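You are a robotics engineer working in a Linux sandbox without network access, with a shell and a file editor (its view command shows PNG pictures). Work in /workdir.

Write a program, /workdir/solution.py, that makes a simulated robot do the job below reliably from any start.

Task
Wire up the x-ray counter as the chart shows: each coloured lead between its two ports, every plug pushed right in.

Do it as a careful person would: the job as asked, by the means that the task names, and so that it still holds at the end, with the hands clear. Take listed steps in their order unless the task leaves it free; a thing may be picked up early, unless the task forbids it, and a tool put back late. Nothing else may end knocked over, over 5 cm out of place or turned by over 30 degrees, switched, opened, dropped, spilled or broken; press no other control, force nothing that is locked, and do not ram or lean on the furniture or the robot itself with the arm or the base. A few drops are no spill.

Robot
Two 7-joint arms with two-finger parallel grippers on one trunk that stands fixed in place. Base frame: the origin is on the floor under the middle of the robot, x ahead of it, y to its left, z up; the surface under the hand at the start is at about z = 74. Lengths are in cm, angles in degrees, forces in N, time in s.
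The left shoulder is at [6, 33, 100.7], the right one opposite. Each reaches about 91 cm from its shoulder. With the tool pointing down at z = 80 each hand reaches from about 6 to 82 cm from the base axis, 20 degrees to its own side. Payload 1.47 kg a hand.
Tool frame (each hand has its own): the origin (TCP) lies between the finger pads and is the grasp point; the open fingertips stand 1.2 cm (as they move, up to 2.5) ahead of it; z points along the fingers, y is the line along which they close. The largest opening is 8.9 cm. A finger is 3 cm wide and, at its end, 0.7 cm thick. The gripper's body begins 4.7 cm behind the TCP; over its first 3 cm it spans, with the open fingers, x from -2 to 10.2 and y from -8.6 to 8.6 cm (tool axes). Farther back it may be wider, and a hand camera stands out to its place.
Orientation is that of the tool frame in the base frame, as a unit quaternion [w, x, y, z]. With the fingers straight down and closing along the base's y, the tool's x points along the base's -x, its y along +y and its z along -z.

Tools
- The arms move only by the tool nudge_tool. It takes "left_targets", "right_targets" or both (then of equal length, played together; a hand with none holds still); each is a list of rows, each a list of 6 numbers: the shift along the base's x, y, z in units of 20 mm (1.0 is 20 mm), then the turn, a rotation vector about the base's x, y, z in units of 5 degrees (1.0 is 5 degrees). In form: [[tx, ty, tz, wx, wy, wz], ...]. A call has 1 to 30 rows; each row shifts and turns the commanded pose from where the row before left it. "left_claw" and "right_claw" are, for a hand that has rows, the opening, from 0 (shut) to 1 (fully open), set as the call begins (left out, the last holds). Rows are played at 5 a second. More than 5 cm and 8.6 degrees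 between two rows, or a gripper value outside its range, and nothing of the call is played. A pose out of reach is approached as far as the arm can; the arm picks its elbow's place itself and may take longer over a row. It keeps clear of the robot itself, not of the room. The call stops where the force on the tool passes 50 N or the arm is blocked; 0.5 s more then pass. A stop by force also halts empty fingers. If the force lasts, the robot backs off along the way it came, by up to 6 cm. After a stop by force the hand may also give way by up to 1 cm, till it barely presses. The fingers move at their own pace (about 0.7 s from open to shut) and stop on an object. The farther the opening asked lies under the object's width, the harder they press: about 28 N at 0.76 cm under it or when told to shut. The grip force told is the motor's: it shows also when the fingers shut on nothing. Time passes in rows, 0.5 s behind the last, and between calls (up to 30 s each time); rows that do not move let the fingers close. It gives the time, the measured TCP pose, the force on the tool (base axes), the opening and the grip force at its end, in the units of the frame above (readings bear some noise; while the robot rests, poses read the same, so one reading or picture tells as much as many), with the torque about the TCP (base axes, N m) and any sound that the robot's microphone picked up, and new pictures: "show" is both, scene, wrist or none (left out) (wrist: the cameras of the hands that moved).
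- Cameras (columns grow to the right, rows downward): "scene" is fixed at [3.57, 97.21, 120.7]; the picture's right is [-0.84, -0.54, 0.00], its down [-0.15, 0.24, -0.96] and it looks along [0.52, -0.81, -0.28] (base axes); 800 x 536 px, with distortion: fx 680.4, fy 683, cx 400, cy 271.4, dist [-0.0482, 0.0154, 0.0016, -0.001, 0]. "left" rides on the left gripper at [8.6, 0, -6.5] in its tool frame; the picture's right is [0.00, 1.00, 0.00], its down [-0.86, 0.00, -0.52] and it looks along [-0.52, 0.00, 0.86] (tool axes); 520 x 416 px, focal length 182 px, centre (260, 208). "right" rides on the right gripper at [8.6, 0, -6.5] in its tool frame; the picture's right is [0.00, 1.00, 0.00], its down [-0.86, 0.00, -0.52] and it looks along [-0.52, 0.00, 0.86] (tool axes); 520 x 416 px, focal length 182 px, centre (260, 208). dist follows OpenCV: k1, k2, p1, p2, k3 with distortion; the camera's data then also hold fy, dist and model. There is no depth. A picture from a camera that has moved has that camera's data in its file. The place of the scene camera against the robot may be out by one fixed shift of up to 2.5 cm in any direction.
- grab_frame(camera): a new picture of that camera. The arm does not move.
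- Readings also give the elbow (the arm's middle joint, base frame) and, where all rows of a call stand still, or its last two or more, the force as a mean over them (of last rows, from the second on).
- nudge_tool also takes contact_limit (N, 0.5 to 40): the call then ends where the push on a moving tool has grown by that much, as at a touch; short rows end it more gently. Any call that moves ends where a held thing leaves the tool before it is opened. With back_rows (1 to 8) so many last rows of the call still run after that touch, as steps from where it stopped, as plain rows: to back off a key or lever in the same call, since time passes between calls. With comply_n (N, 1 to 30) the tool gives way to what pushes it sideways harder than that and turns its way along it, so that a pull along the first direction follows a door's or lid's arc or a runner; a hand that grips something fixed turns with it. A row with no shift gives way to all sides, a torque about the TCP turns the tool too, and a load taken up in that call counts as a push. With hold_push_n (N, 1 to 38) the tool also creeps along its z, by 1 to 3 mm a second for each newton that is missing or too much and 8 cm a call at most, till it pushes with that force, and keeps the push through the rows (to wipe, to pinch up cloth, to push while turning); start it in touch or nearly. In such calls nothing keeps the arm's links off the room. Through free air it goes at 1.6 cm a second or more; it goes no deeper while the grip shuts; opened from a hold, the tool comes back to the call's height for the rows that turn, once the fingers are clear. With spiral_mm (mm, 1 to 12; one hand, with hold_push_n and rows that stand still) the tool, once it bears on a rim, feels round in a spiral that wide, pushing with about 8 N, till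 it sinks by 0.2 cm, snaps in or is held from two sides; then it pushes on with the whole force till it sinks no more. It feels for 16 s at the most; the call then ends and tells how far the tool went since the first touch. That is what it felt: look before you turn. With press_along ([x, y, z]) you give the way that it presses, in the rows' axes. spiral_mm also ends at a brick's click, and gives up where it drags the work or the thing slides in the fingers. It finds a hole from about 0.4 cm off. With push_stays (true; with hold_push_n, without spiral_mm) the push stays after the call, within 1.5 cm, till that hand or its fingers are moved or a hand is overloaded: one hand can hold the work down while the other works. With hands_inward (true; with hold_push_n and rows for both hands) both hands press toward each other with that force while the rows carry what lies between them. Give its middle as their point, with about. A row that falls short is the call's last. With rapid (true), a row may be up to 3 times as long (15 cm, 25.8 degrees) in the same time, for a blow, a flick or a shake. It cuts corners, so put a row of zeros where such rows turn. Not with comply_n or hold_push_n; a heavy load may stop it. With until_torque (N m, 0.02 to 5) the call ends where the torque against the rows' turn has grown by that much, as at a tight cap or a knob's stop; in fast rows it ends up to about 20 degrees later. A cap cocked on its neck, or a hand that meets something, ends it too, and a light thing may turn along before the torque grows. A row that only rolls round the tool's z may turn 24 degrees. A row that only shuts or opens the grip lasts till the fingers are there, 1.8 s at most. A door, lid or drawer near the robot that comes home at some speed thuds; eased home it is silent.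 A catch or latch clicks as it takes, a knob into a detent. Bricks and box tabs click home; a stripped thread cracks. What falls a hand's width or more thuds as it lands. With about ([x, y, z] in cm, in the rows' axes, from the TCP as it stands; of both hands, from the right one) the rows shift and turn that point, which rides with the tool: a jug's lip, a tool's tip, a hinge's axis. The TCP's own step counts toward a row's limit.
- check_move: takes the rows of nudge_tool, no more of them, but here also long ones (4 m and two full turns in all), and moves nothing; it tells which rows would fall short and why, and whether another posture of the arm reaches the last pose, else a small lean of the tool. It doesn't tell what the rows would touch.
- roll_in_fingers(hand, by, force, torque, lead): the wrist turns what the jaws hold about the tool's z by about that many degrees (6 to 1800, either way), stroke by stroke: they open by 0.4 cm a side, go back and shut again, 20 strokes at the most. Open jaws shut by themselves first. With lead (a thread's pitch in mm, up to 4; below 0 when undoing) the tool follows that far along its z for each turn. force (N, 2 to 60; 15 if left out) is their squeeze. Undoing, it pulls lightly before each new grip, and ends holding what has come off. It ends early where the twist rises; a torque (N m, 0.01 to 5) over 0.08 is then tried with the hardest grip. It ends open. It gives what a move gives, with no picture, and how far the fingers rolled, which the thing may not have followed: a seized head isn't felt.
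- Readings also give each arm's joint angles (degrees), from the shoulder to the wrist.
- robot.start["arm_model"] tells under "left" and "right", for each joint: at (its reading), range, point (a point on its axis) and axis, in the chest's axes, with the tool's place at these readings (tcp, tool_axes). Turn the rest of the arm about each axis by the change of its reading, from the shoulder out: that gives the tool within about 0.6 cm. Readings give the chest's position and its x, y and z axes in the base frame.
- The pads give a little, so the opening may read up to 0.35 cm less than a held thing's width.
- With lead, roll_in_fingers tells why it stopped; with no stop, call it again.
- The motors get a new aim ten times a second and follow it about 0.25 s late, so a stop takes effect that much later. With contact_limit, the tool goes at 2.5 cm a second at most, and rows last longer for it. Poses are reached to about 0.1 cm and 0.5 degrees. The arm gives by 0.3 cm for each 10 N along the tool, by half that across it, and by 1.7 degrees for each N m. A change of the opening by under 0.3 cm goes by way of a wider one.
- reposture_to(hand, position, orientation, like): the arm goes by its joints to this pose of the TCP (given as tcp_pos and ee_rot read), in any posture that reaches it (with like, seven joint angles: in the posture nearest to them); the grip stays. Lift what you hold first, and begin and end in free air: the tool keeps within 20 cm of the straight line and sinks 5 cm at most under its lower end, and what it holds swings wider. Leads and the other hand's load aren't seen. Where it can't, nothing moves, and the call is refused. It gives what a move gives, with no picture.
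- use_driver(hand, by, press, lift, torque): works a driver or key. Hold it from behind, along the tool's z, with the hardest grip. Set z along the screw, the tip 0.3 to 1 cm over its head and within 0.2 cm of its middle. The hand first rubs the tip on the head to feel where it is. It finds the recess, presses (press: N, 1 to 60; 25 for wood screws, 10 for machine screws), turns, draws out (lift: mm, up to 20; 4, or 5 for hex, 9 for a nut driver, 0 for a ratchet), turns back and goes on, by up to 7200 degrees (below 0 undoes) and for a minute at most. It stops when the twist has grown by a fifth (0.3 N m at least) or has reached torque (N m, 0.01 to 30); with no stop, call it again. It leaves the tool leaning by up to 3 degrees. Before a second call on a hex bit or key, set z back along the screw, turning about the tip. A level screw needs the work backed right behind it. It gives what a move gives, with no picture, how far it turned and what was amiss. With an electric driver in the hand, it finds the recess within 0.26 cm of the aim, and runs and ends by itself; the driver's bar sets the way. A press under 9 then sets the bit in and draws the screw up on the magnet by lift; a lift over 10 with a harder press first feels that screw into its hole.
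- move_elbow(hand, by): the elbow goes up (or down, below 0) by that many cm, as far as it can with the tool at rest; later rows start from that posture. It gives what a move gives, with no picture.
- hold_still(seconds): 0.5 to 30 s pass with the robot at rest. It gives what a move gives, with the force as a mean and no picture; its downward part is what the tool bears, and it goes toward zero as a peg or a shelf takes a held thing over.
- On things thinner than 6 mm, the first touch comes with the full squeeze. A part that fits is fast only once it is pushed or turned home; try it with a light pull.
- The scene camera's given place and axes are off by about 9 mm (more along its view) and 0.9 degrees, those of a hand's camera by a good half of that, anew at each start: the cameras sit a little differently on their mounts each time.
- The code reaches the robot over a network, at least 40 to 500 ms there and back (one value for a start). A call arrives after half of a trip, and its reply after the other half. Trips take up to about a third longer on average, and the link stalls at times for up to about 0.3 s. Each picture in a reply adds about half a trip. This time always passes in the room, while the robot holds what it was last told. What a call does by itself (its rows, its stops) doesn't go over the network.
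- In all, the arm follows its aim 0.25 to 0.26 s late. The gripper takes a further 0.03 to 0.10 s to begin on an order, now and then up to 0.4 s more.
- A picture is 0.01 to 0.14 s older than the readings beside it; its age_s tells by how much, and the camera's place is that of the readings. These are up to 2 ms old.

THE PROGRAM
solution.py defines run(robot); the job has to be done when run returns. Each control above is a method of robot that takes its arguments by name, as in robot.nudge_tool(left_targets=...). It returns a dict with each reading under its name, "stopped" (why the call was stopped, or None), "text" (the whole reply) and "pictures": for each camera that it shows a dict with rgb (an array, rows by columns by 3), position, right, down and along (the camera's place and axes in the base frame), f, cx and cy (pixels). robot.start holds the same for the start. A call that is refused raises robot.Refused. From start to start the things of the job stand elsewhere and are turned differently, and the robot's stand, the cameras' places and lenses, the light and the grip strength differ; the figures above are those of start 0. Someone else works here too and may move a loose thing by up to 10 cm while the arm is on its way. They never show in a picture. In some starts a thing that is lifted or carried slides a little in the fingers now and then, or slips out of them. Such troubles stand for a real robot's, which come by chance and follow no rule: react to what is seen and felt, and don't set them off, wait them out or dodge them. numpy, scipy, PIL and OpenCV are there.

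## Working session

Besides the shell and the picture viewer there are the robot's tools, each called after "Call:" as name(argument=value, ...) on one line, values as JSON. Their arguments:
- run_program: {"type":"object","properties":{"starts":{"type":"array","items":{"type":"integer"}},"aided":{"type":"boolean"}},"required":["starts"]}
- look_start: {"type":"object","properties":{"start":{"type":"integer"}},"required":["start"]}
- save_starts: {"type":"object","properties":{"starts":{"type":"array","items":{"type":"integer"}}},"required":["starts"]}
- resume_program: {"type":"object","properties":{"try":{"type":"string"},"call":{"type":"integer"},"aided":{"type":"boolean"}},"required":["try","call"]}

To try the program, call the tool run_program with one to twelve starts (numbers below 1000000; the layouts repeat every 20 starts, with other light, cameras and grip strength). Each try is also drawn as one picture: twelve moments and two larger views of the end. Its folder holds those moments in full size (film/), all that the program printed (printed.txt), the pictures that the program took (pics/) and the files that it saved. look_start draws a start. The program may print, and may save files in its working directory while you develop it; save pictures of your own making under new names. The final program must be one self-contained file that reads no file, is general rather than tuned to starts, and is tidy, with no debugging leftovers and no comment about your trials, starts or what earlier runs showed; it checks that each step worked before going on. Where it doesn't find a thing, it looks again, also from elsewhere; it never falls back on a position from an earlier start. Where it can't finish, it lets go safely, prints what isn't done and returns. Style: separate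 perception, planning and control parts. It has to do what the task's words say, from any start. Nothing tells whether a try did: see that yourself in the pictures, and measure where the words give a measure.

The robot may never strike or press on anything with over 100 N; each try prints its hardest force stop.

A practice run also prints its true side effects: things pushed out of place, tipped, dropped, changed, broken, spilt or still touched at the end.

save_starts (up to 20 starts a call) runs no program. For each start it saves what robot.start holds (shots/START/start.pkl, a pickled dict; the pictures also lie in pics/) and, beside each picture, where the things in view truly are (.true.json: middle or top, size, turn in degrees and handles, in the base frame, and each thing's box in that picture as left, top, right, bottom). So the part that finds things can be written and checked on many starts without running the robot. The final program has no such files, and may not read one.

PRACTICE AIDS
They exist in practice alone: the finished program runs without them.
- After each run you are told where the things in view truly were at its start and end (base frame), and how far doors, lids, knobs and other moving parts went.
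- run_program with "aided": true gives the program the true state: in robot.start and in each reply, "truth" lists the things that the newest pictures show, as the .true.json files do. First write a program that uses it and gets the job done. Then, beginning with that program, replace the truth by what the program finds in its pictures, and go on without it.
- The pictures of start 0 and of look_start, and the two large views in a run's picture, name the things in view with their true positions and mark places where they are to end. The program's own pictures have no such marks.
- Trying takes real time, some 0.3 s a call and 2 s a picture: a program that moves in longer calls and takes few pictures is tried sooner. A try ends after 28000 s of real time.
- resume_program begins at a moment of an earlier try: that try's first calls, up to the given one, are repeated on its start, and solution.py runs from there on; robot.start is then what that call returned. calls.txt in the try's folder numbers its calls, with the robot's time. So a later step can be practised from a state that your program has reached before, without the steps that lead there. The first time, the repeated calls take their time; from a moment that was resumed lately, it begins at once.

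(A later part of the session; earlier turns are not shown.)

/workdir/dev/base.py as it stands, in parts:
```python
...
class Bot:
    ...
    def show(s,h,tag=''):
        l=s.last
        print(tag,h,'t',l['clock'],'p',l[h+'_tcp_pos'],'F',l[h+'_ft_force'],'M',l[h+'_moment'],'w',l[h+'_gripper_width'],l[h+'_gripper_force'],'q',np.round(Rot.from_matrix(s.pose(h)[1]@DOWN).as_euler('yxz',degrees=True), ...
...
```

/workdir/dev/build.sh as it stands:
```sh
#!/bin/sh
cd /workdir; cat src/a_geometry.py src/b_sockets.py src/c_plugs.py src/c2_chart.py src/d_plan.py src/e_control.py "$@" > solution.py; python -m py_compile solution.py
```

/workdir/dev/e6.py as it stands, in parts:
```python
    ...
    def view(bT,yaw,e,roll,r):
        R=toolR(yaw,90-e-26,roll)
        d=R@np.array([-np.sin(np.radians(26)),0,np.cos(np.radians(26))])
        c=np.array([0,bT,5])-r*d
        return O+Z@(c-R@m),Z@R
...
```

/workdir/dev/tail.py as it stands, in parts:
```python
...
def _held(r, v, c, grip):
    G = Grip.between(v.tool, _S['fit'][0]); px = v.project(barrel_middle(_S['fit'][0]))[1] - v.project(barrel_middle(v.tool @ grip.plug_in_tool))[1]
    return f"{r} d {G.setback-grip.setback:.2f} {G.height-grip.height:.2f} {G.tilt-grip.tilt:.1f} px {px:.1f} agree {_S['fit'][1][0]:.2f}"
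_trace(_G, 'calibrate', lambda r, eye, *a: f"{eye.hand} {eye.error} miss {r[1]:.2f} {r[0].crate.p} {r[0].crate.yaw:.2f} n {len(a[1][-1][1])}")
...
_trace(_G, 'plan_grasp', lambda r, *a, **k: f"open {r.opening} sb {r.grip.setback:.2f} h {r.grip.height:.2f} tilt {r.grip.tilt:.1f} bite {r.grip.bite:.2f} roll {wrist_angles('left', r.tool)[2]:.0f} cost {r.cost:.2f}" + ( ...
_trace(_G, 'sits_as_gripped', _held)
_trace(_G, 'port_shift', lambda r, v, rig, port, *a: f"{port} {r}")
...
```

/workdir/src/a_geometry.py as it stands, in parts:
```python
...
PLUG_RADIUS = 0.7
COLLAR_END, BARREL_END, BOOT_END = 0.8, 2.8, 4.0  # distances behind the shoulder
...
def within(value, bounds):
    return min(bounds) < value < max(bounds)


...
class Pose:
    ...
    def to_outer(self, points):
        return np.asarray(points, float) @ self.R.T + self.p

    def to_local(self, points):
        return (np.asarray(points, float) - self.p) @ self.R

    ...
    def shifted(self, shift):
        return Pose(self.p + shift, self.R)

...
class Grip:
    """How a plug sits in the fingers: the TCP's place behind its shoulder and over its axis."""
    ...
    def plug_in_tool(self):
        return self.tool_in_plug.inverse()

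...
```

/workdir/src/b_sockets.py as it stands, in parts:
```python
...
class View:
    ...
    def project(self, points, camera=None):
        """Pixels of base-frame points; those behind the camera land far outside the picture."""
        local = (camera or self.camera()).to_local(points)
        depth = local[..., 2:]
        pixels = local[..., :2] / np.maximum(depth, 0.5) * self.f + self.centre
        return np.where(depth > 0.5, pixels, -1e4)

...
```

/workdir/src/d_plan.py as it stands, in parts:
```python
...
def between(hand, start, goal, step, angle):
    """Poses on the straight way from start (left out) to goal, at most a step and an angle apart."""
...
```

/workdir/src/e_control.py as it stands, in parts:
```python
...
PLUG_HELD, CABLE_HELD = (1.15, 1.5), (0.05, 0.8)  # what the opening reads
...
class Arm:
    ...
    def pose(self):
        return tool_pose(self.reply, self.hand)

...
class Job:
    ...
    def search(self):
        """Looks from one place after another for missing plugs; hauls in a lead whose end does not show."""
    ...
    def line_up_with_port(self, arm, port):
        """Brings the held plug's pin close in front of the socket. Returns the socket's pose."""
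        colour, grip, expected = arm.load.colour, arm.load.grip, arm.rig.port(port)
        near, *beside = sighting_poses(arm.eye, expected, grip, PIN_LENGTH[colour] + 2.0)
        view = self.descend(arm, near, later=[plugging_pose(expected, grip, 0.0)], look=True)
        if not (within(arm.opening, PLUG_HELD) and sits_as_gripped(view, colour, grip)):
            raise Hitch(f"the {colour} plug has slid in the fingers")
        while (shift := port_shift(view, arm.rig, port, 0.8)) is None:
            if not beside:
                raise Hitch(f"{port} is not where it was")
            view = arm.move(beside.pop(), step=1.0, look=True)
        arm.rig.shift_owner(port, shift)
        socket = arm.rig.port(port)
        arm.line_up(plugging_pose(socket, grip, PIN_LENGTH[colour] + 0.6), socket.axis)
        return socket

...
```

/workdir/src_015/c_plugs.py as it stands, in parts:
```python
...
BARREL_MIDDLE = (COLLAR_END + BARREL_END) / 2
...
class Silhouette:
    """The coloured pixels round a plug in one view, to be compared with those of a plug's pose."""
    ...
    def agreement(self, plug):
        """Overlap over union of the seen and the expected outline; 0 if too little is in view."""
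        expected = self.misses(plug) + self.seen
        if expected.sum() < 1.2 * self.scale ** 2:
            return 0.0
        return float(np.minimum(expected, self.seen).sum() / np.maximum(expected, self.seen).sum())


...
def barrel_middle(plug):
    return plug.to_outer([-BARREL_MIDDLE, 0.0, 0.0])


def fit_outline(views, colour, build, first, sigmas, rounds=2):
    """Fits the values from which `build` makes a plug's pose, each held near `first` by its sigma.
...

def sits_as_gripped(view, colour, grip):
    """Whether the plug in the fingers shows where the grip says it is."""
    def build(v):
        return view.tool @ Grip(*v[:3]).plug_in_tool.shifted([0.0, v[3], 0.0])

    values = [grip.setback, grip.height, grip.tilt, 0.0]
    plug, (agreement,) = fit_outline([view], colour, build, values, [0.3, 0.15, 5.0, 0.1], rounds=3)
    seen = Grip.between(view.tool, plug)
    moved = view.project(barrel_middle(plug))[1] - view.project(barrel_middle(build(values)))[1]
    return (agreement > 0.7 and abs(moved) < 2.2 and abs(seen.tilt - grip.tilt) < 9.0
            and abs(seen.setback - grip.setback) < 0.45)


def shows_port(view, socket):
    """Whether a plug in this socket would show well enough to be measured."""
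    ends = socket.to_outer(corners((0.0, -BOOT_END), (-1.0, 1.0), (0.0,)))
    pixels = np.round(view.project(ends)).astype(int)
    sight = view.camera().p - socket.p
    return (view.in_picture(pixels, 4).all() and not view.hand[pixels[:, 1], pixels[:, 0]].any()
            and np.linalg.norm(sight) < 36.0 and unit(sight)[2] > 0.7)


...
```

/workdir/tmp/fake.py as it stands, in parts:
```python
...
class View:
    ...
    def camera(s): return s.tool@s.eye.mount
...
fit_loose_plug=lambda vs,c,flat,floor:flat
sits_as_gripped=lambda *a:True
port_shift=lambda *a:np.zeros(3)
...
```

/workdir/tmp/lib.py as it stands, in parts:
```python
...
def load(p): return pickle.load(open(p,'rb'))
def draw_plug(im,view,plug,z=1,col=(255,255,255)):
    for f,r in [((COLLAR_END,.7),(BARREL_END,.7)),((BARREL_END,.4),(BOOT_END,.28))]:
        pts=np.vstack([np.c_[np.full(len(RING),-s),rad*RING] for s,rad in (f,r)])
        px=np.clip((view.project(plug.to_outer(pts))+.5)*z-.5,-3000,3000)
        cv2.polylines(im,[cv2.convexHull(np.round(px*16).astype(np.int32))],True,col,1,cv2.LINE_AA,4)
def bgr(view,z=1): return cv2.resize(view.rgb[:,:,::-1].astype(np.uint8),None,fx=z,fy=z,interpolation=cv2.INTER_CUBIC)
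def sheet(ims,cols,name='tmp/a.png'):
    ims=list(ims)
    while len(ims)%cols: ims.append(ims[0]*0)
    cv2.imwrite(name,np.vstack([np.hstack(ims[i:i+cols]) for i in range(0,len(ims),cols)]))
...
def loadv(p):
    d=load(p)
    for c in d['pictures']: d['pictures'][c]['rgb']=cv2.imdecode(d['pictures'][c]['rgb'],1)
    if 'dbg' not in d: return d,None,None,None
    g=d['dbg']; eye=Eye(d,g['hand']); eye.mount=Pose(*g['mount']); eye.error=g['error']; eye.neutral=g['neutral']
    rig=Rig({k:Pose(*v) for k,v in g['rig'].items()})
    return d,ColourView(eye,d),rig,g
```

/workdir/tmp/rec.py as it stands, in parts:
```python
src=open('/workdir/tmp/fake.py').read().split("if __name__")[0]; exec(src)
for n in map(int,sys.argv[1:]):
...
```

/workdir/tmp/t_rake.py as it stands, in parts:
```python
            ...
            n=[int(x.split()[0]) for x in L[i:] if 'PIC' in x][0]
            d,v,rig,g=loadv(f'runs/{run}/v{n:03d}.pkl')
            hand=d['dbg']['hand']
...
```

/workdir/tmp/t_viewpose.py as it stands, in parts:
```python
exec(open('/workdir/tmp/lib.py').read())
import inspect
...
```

```bash
cd /workdir; grep -a "sits_as" runs/018_start129/log.txt runs/017_start129/log.txt runs/015_start109/log.txt | cut -c6-100;  python - <<'E'
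exec(open('/workdir/tmp/lib.py').read())
import re
ims=[]
L=[('018_start129',65),('018_start129',80),('018_start128',175),('018_start118',203),('018_start125',216)]
t=open('runs/018_start129/log.txt').read().split('# sits_as_gripped')
L.insert(2,('018_start129',int(re.findall(r'PIC (\d+)',t[2])[-1])))
t=open('runs/018_start118/log.txt').read(); t=t[:re.search(r'port_shift.*None',t).start()]
n=int(re.findall(r'PIC (\d+)',t)[-1]); L+=[('018_start118',n),('018_start118',n+1)]
for run,n in L:
    d,v,rig,g=loadv(f'runs/{run}/v{n:03d}.pkl'); col,*gr=g['load']; plug=v.tool@Grip(*gr).plug_in_tool
    im=bgr(v,5); draw_plug(im,v,plug,5)
    c=(v.project(barrel_middle(plug))*5).astype(int)
    im=np.ascontiguousarray(im[c[1]-190:c[1]+230,c[0]-190:c[0]+190]); im=np.clip(im*1.5,0,255).astype(np.uint8); cv2.putText(im,f'{run} {n}',(5,20),0,0.6,(255,255,255),2); ims.append(im)
sheet(ims,4)
E
```

```text
018_start129/log.txt:# sits_as_gripped False d 0.06 0.46 -9.2 px -1.0 agree 0.82
018_start129/log.txt:# sits_as_gripped False d 0.13 0.62 -10.5 px -1.2 agree 0.83
018_start129/log.txt:# sits_as_gripped True d -0.07 0.28 -8.5 px -0.1 agree 0.85
018_start129/log.txt:# sits_as_gripped True d -0.11 0.18 -4.7 px -1.2 agree 0.85
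018_start129/log.txt:# sits_as_gripped True d 0.05 0.26 -4.9 px -0.8 agree 0.94
018_start129/log.txt:# sits_as_gripped True d 0.18 0.02 3.8 px -0.8 agree 0.90
018_start129/log.txt:# sits_as_gripped True d 0.01 -0.00 1.1 px -0.4 agree 0.91
018_start129/log.txt:# sits_as_gripped True d -0.08 0.18 -6.1 px -0.1 agree 0.90
018_start129/log.txt:# sits_as_gripped True d 0.13 -0.12 3.0 px 1.2 agree 0.95
018_start129/log.txt:# sits_as_gripped True d 0.02 0.11 -1.1 px -0.9 agree 0.90
017_start129/log.txt:# sits_as_gripped True d 0.26 0.50 -7.6 px -1.0 agree 0.79
017_start129/log.txt:# sits_as_gripped True d -0.04 0.18 -2.1 px -1.9 agree 0.86
017_start129/log.txt:# sits_as_gripped True d 0.01 0.17 -4.4 px -0.2 agree 0.93
017_start129/log.txt:# sits_as_gripped True d 0.15 -0.02 2.3 px 0.2 agree 0.92
017_start129/log.txt:# sits_as_gripped True d 0.15 0.02 2.0 px -0.1 agree 0.92
017_start129/log.txt:# sits_as_gripped True d -0.11 0.18 -6.9 px 0.1 agree 0.88
017_start129/log.txt:# sits_as_gripped True d 0.15 -0.04 1.4 px 1.0 agree 0.95
017_start129/log.txt:# sits_as_gripped True d -0.13 0.09 -1.8 px -1.6 agree 0.89
015_start109/log.txt:# sits_as_gripped True d 0.10 -0.01 0.4 px 0.7 agree 0.95
015_start109/log.txt:# sits_as_gripped True d 0.16 -0.03 3.4 px 0.1 agree 0.93
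015_start109/log.txt:# sits_as_gripped True d 0.05 -0.00 0.7 px 0.0 agree 0.96
015_start109/log.txt:# sits_as_gripped True d 0.02 -0.01 2.1 px -0.7 agree 0.97
015_start109/log.txt:# sits_as_gripped True d 0.04 -0.02 1.6 px -0.2 agree 0.96
015_start109/log.txt:# sits_as_gripped True d 0.10 -0.07 1.5 px 0.9 agree 0.95
015_start109/log.txt:# sits_as_gripped False d 0.30 -0.12 3.1 px 2.4 agree 0.96
015_start109/log.txt:# sits_as_gripped True d 0.18 0.00 1.1 px 0.8 agree 0.94
015_start109/log.txt:# sits_as_gripped True d -0.05 0.01 0.7 px -0.9 agree 0.95
```

View /workdir/tmp/a.png

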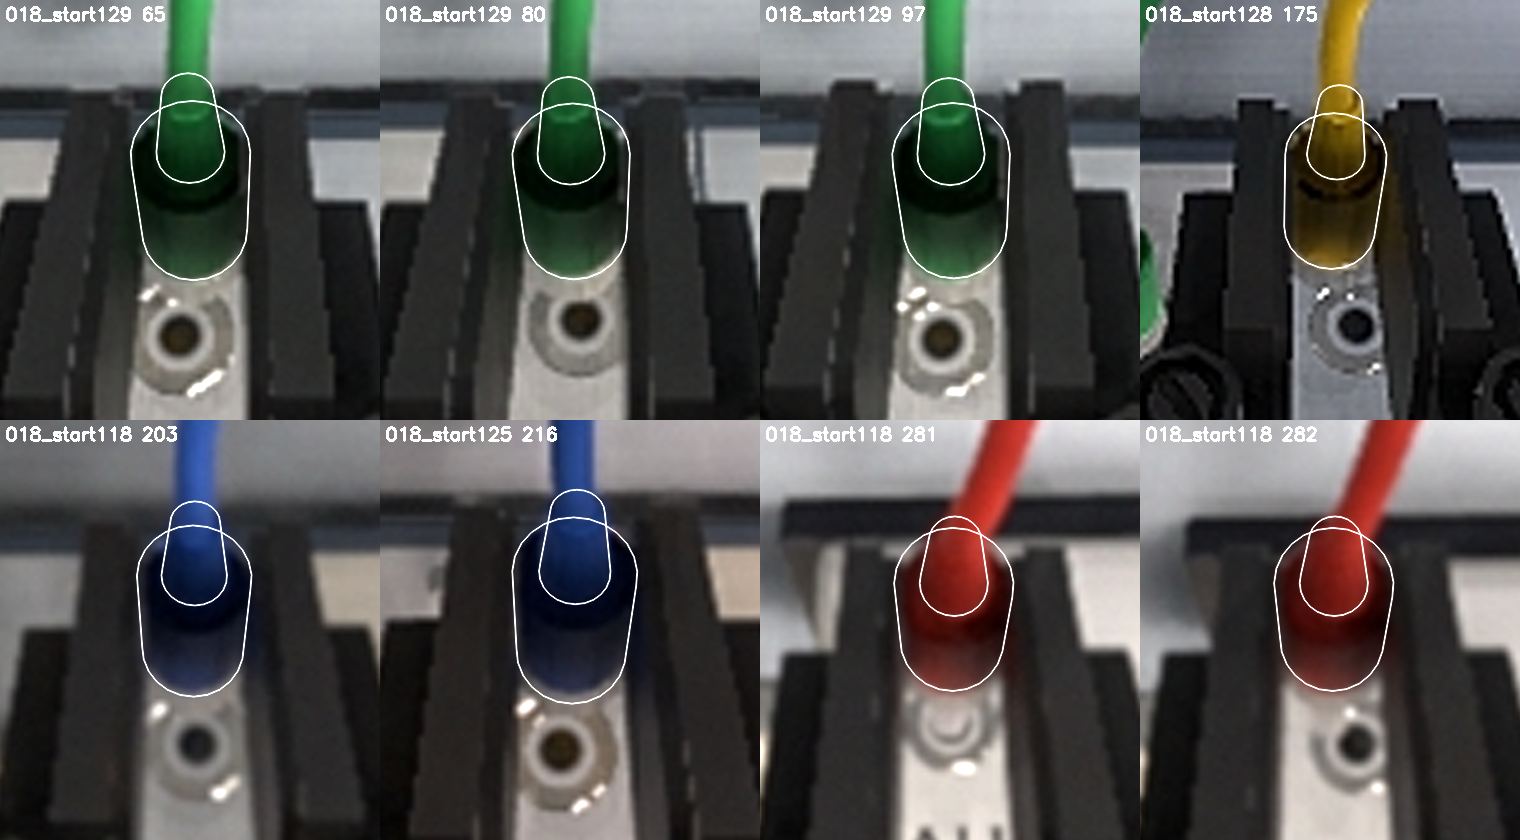

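```bash
cd /workdir; cat > tmp/t_held.py <<'E'
exec(open('/workdir/tmp/lib.py').read())
import re
out=[]
for f in sorted(sum([glob.glob(f'/workdir/runs/{p}_*/log.txt') for p in sys.argv[2:]],[])):
    L=open(f).read().split('\n')
    for i,l in enumerate(L):
        if l.startswith('# sits_as'):
            m=[re.search(r'PIC (\d+)',x) for x in L[i-2:i]]; n=int([x for x in m if x][-1].group(1))
            d,v,rig,g=loadv(f[:-7]+f'v{n:03d}.pkl'); col,*gr=g['load']; grip=Grip(*gr)
            def build(x): return v.tool@Grip(*x[:3]).plug_in_tool.shifted([0.0,x[3],0.0])
            vals=[*gr,0.0]
            plug,(ag,)=fit_outline([v],col,build,vals,[0.3,0.15,5.0,0.1],rounds=3); seen=Grip.between(v.tool,plug)
            px=lambda p:v.project(plug.to_outer(p))[1]-v.project(build(vals).to_outer(p))[1]
            ag0=Silhouette(v,col,build(vals)).agreement(build(vals))
            sp=[x for x in L[i:i+9] if 'spiral' in x]; went=re.search(r'first touch: \[([^]]*)\]',sp[0]).group(1) if sp and 'first touch: [' in sp[0] else ''
            nxt='noway' if any('find its way' in x for x in L[i:i+14]) else ''
            out.append((f[14:-8],n,col,l.split()[2],px([-BARREL_MIDDLE,0,0]),px([-COLLAR_END,0,0.65]),seen.tilt-grip.tilt,seen.setback-grip.setback,ag,ag0,went,nxt))
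pickle.dump(out,open(f'tmp/held{sys.argv[1]}.pkl','wb'))
E
(python tmp/t_held.py 1 015 018 012 013 & python tmp/t_held.py 2 017 014 011; wait) 2>&1 | tail -5; python - <<'E'
import pickle,numpy as np
O=pickle.load(open('/workdir/tmp/held1.pkl','rb'))+pickle.load(open('/workdir/tmp/held2.pkl','rb'))
print(len(O)); A=np.array([o[4:10] for o in O])
for k,nm in enumerate(['mid','front','tilt','sb','ag','ag0']): print(nm,np.percentile(A[:,k],[0,1,5,25,50,75,95,99,100]).round(2))
for o in O:
    if o[3]=='False' or abs(o[5])>1.6 or o[11]: print(*o[:4],np.round(o[4:10],2),o[10],o[11])
E
```

```text
501
mid [-4.9  -3.22 -1.43 -0.53 -0.03  0.42  1.09  2.03  6.43]
front [-5.72 -4.   -1.61 -0.63 -0.15  0.3   0.85  1.76  7.09]
tilt [-11.    -8.41  -5.03  -1.18   0.58   1.73   3.59   5.59  14.69]
sb [-0.46 -0.25 -0.13 -0.    0.06  0.13  0.25  0.38  0.58]
ag [0.   0.82 0.85 0.91 0.94 0.95 0.96 0.96 0.97]
ag0 [0.67 0.75 0.82 0.89 0.92 0.94 0.95 0.96 0.96]
012_start32 144 yellow True [-1.72 -2.16  2.26  0.06  0.94  0.88]  
012_start35 157 blue False [-3.65 -4.    3.27 -0.1   0.93  0.8 ]  
015_start100 152 blue False [-4.9  -5.72  6.43 -0.11  0.9   0.72]  
015_start100 168 blue False [-2.38 -3.11  4.89  0.02  0.92  0.83]  
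015_start100 188 blue True [-1.46 -1.85  2.    0.07  0.91  0.87]  
015_start102 121 yellow True [-0.72 -1.7   3.85  0.22  0.95  0.91]  
015_start103 150 blue False [-3.45 -3.68  2.42 -0.13  0.95  0.81]  
015_start105 81 blue True [-1.43 -2.02  1.78  0.21  0.86  0.81]  
015_start106 82 blue True [-1.7  -2.09  2.21  0.04  0.89  0.84]  
015_start108 86 blue True [-1.32 -1.79 -1.99  0.42  0.87  0.82] 0.62, -0.24, 0.06 
015_start109 224 red False [2.35 1.62 3.1  0.3  0.96 0.88]  
015_start110 170 blue False [-2.38 -1.86 -3.87 -0.17  0.9   0.85]  
015_start110 188 blue False [-3.04 -3.36  2.64 -0.08  0.93  0.82]  
018_start118 203 blue False [-2.55 -2.28 -2.46 -0.05  0.85  0.78]  
018_start118 220 blue True [-1.96 -1.68 -3.44  0.04  0.86  0.81]  
018_start125 216 blue False [-3.22 -3.51  0.04  0.09  0.84  0.75]  
018_start128 175 yellow False [-0.21  0.71 -9.59 -0.2   0.89  0.92]  
018_start129 65 green False [-1.03 -0.27 -9.22  0.06  0.82  0.8 ]  
018_start129 80 green False [ -1.18  -0.5  -10.46   0.13   0.83   0.82]  
018_start129 207 yellow True [-0.77 -1.61  3.82  0.18  0.9   0.86]  
011_start22 173 yellow False [ 5.79e+00  7.09e+00 -1.10e+01  1.00e-02  9.40e-01  7.70e-01]  
011_start22 262 red False [-3.59 -3.27 -1.57 -0.25  0.94  0.82]  
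011_start22 289 red False [3.5  2.95 1.58 0.4  0.95 0.8 ]  
011_start22 351 red True [-1.92 -2.36  2.76  0.03  0.96  0.87] 1.05, -0.07, 0.09 
011_start25 83 blue False [-3.92 -4.66  6.25 -0.39  0.    0.77]  
011_start25 148 yellow False [3.57 2.45 3.36 0.58 0.93 0.83]  
011_start27 83 blue False [-2.46 -5.2  12.42  0.35  0.9   0.75]  
011_start27 275 red False [6.43 5.82 2.86 0.32 0.93 0.67]  
011_start27 437 red True [ 1.86  1.76 -0.8   0.18  0.92  0.89] 0.56, 0.19, 0.08 
011_start33 82 blue False [-2.35 -5.26 12.21  0.38  0.    0.73]  
011_start33 536 green False [-0.86  0.3  -8.09 -0.46  0.81  0.86]  
011_start36 83 blue False [-2.41 -5.56 14.69  0.15  0.91  0.77]  
014_start23 95 blue True [-1.54 -2.13  3.74  0.07  0.91  0.85]  
017_start125 170 red True [ 1.67  2.08 -3.27  0.04  0.93  0.87]  
017_start128 147 blue False [-2.63 -2.25 -2.8  -0.19  0.94  0.86]  
017_start129 85 blue True [-1.88 -1.66 -2.08 -0.04  0.86  0.81]  
017_start132 166 blue True [-1.83 -2.05  1.43  0.01  0.96  0.89]  
017_start134 118 yellow True [ 1.06  1.69 -5.14 -0.04  0.93  0.9 ]  
```

```bash
cd /workdir; python - <<'E'
p='src/c_plugs.py'; s=open(p).read()
old=s[s.index('def sits_as_gripped'):s.index('def shows_port')]
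new='''def plug_slip(view, colour, grip):
    """How far the front of the held plug shows from where the grip says it is; infinite if it does not show."""
    def build(v):
        return view.tool @ Grip(*v[:3]).plug_in_tool.shifted([0.0, v[3], 0.0])

    values = [grip.setback, grip.height, grip.tilt, 0.0]
    plug, (agreement,) = fit_outline([view], colour, build, values, [0.3, 0.15, 5.0, 0.1], rounds=3)
    (_, seen_y, seen_z), (_, y, z) = view.camera().to_local(
        [pose.to_outer([-COLLAR_END, 0.0, PLUG_RADIUS]) for pose in (plug, build(values))])
    return abs(seen_y * z / seen_z - y) if agreement > 0.6 else np.inf


'''
s=s.replace(old,new,1); open(p,'w').write(s)
p='src/e_control.py'; s=open(p).read()
s=s.replace('''        if not (within(arm.opening, PLUG_HELD) and sits_as_gripped(view, colour, grip)):
''','''        allowed = 0.14 + 0.04 * self.progress.attempts[port]  # a picture may mislead, and the pin can be felt in
        if not within(arm.opening, PLUG_HELD) or plug_slip(view, colour, grip) > allowed:
''',1); open(p,'w').write(s)
p='dev/tail.py'; s=open(p).read(); s=s.replace("'sits_as_gripped'","'plug_slip'").replace('return f"{r} d','return f"{r:.2f} d'); open(p,'w').write(s)
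p='tmp/fake.py'; s=open(p).read(); s=s.replace("sits_as_gripped=lambda *a:True","plug_slip=lambda *a:0.0"); open(p,'w').write(s)
E
cat > tmp/t_slip.py <<'E'
exec(open('/workdir/tmp/lib.py').read())
O=load('tmp/held1.pkl')+load('tmp/held2.pkl'); O=O[int(sys.argv[1])::2]; R=[]
for o in O:
    d,v,rig,g=loadv(f'runs/{o[0]}/v{o[1]:03d}.pkl'); col,*gr=g['load']; r=plug_slip(v,col,Grip(*gr)); R.append(r)
    if r>0.18 or o[3]=='False': print(*o[:4],round(r,2),round(o[5],1))
print(np.percentile(R,[50,90,95]).round(3))
E
(python tmp/t_slip.py 0 > tmp/o1.txt & python tmp/t_slip.py 1 > tmp/o2.txt; wait); cat tmp/o1.txt tmp/o2.txt; awk 'length>120{print FILENAME": "FNR": "length}' src/*.py; grep -n sits_as src/*.py; sh dev/build.sh dev/tail.py; python tmp/fake.py 3 | head -3
```

```text
012_start35 157 blue False 0.27 -4.0
015_start100 168 blue False 0.22 -3.1
015_start109 224 red False 0.11 1.6
015_start110 188 blue False 0.22 -3.4
018_start125 216 blue False 0.22 -3.5
018_start128 175 yellow False 0.05 0.7
018_start129 65 green False 0.02 -0.3
011_start22 289 red False 0.21 2.9
011_start25 83 blue False inf -4.7
011_start27 83 blue False 0.35 -5.2
011_start33 536 green False 0.02 0.3
[0.03 0.08 0.11]
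015_start100 152 blue False 0.4 -5.7
015_start103 150 blue False 0.27 -3.7
015_start110 170 blue False 0.13 -1.9
018_start118 203 blue False 0.15 -2.3
018_start129 80 green False 0.04 -0.5
011_start22 173 yellow False 0.52 7.1
011_start22 262 red False 0.24 -3.3
011_start25 148 yellow False 0.16 2.4
011_start27 275 red False 0.39 5.8
011_start33 82 blue False inf -5.3
011_start36 83 blue False 0.36 -5.6
017_start128 147 blue False 0.17 -2.3
[0.03 0.09 0.13]
== 3 [48.9 -7.  74.8] 0.0
Done: all four leads are right in their ports.
  sim 497 cpu 43 swings 3 near 20
```

```bash
cd /workdir && cat dev/build.sh && sh dev/build.sh && wc -l solution.py && awk 'length>120' solution.py | wc -l && python -m pyflakes solution.py 2>&1 | head; ls
```

```text
#!/bin/sh
cd /workdir; cat src/a_geometry.py src/b_sockets.py src/c_plugs.py src/c2_chart.py src/d_plan.py src/e_control.py "$@" > solution.py; python -m py_compile solution.py
2183 solution.py
0
python3.13: No module named pyflakes
__pycache__
dev
pics
runs
shots
solution.py
src
src_009
src_011
src_012
src_015
start0
tmp
```

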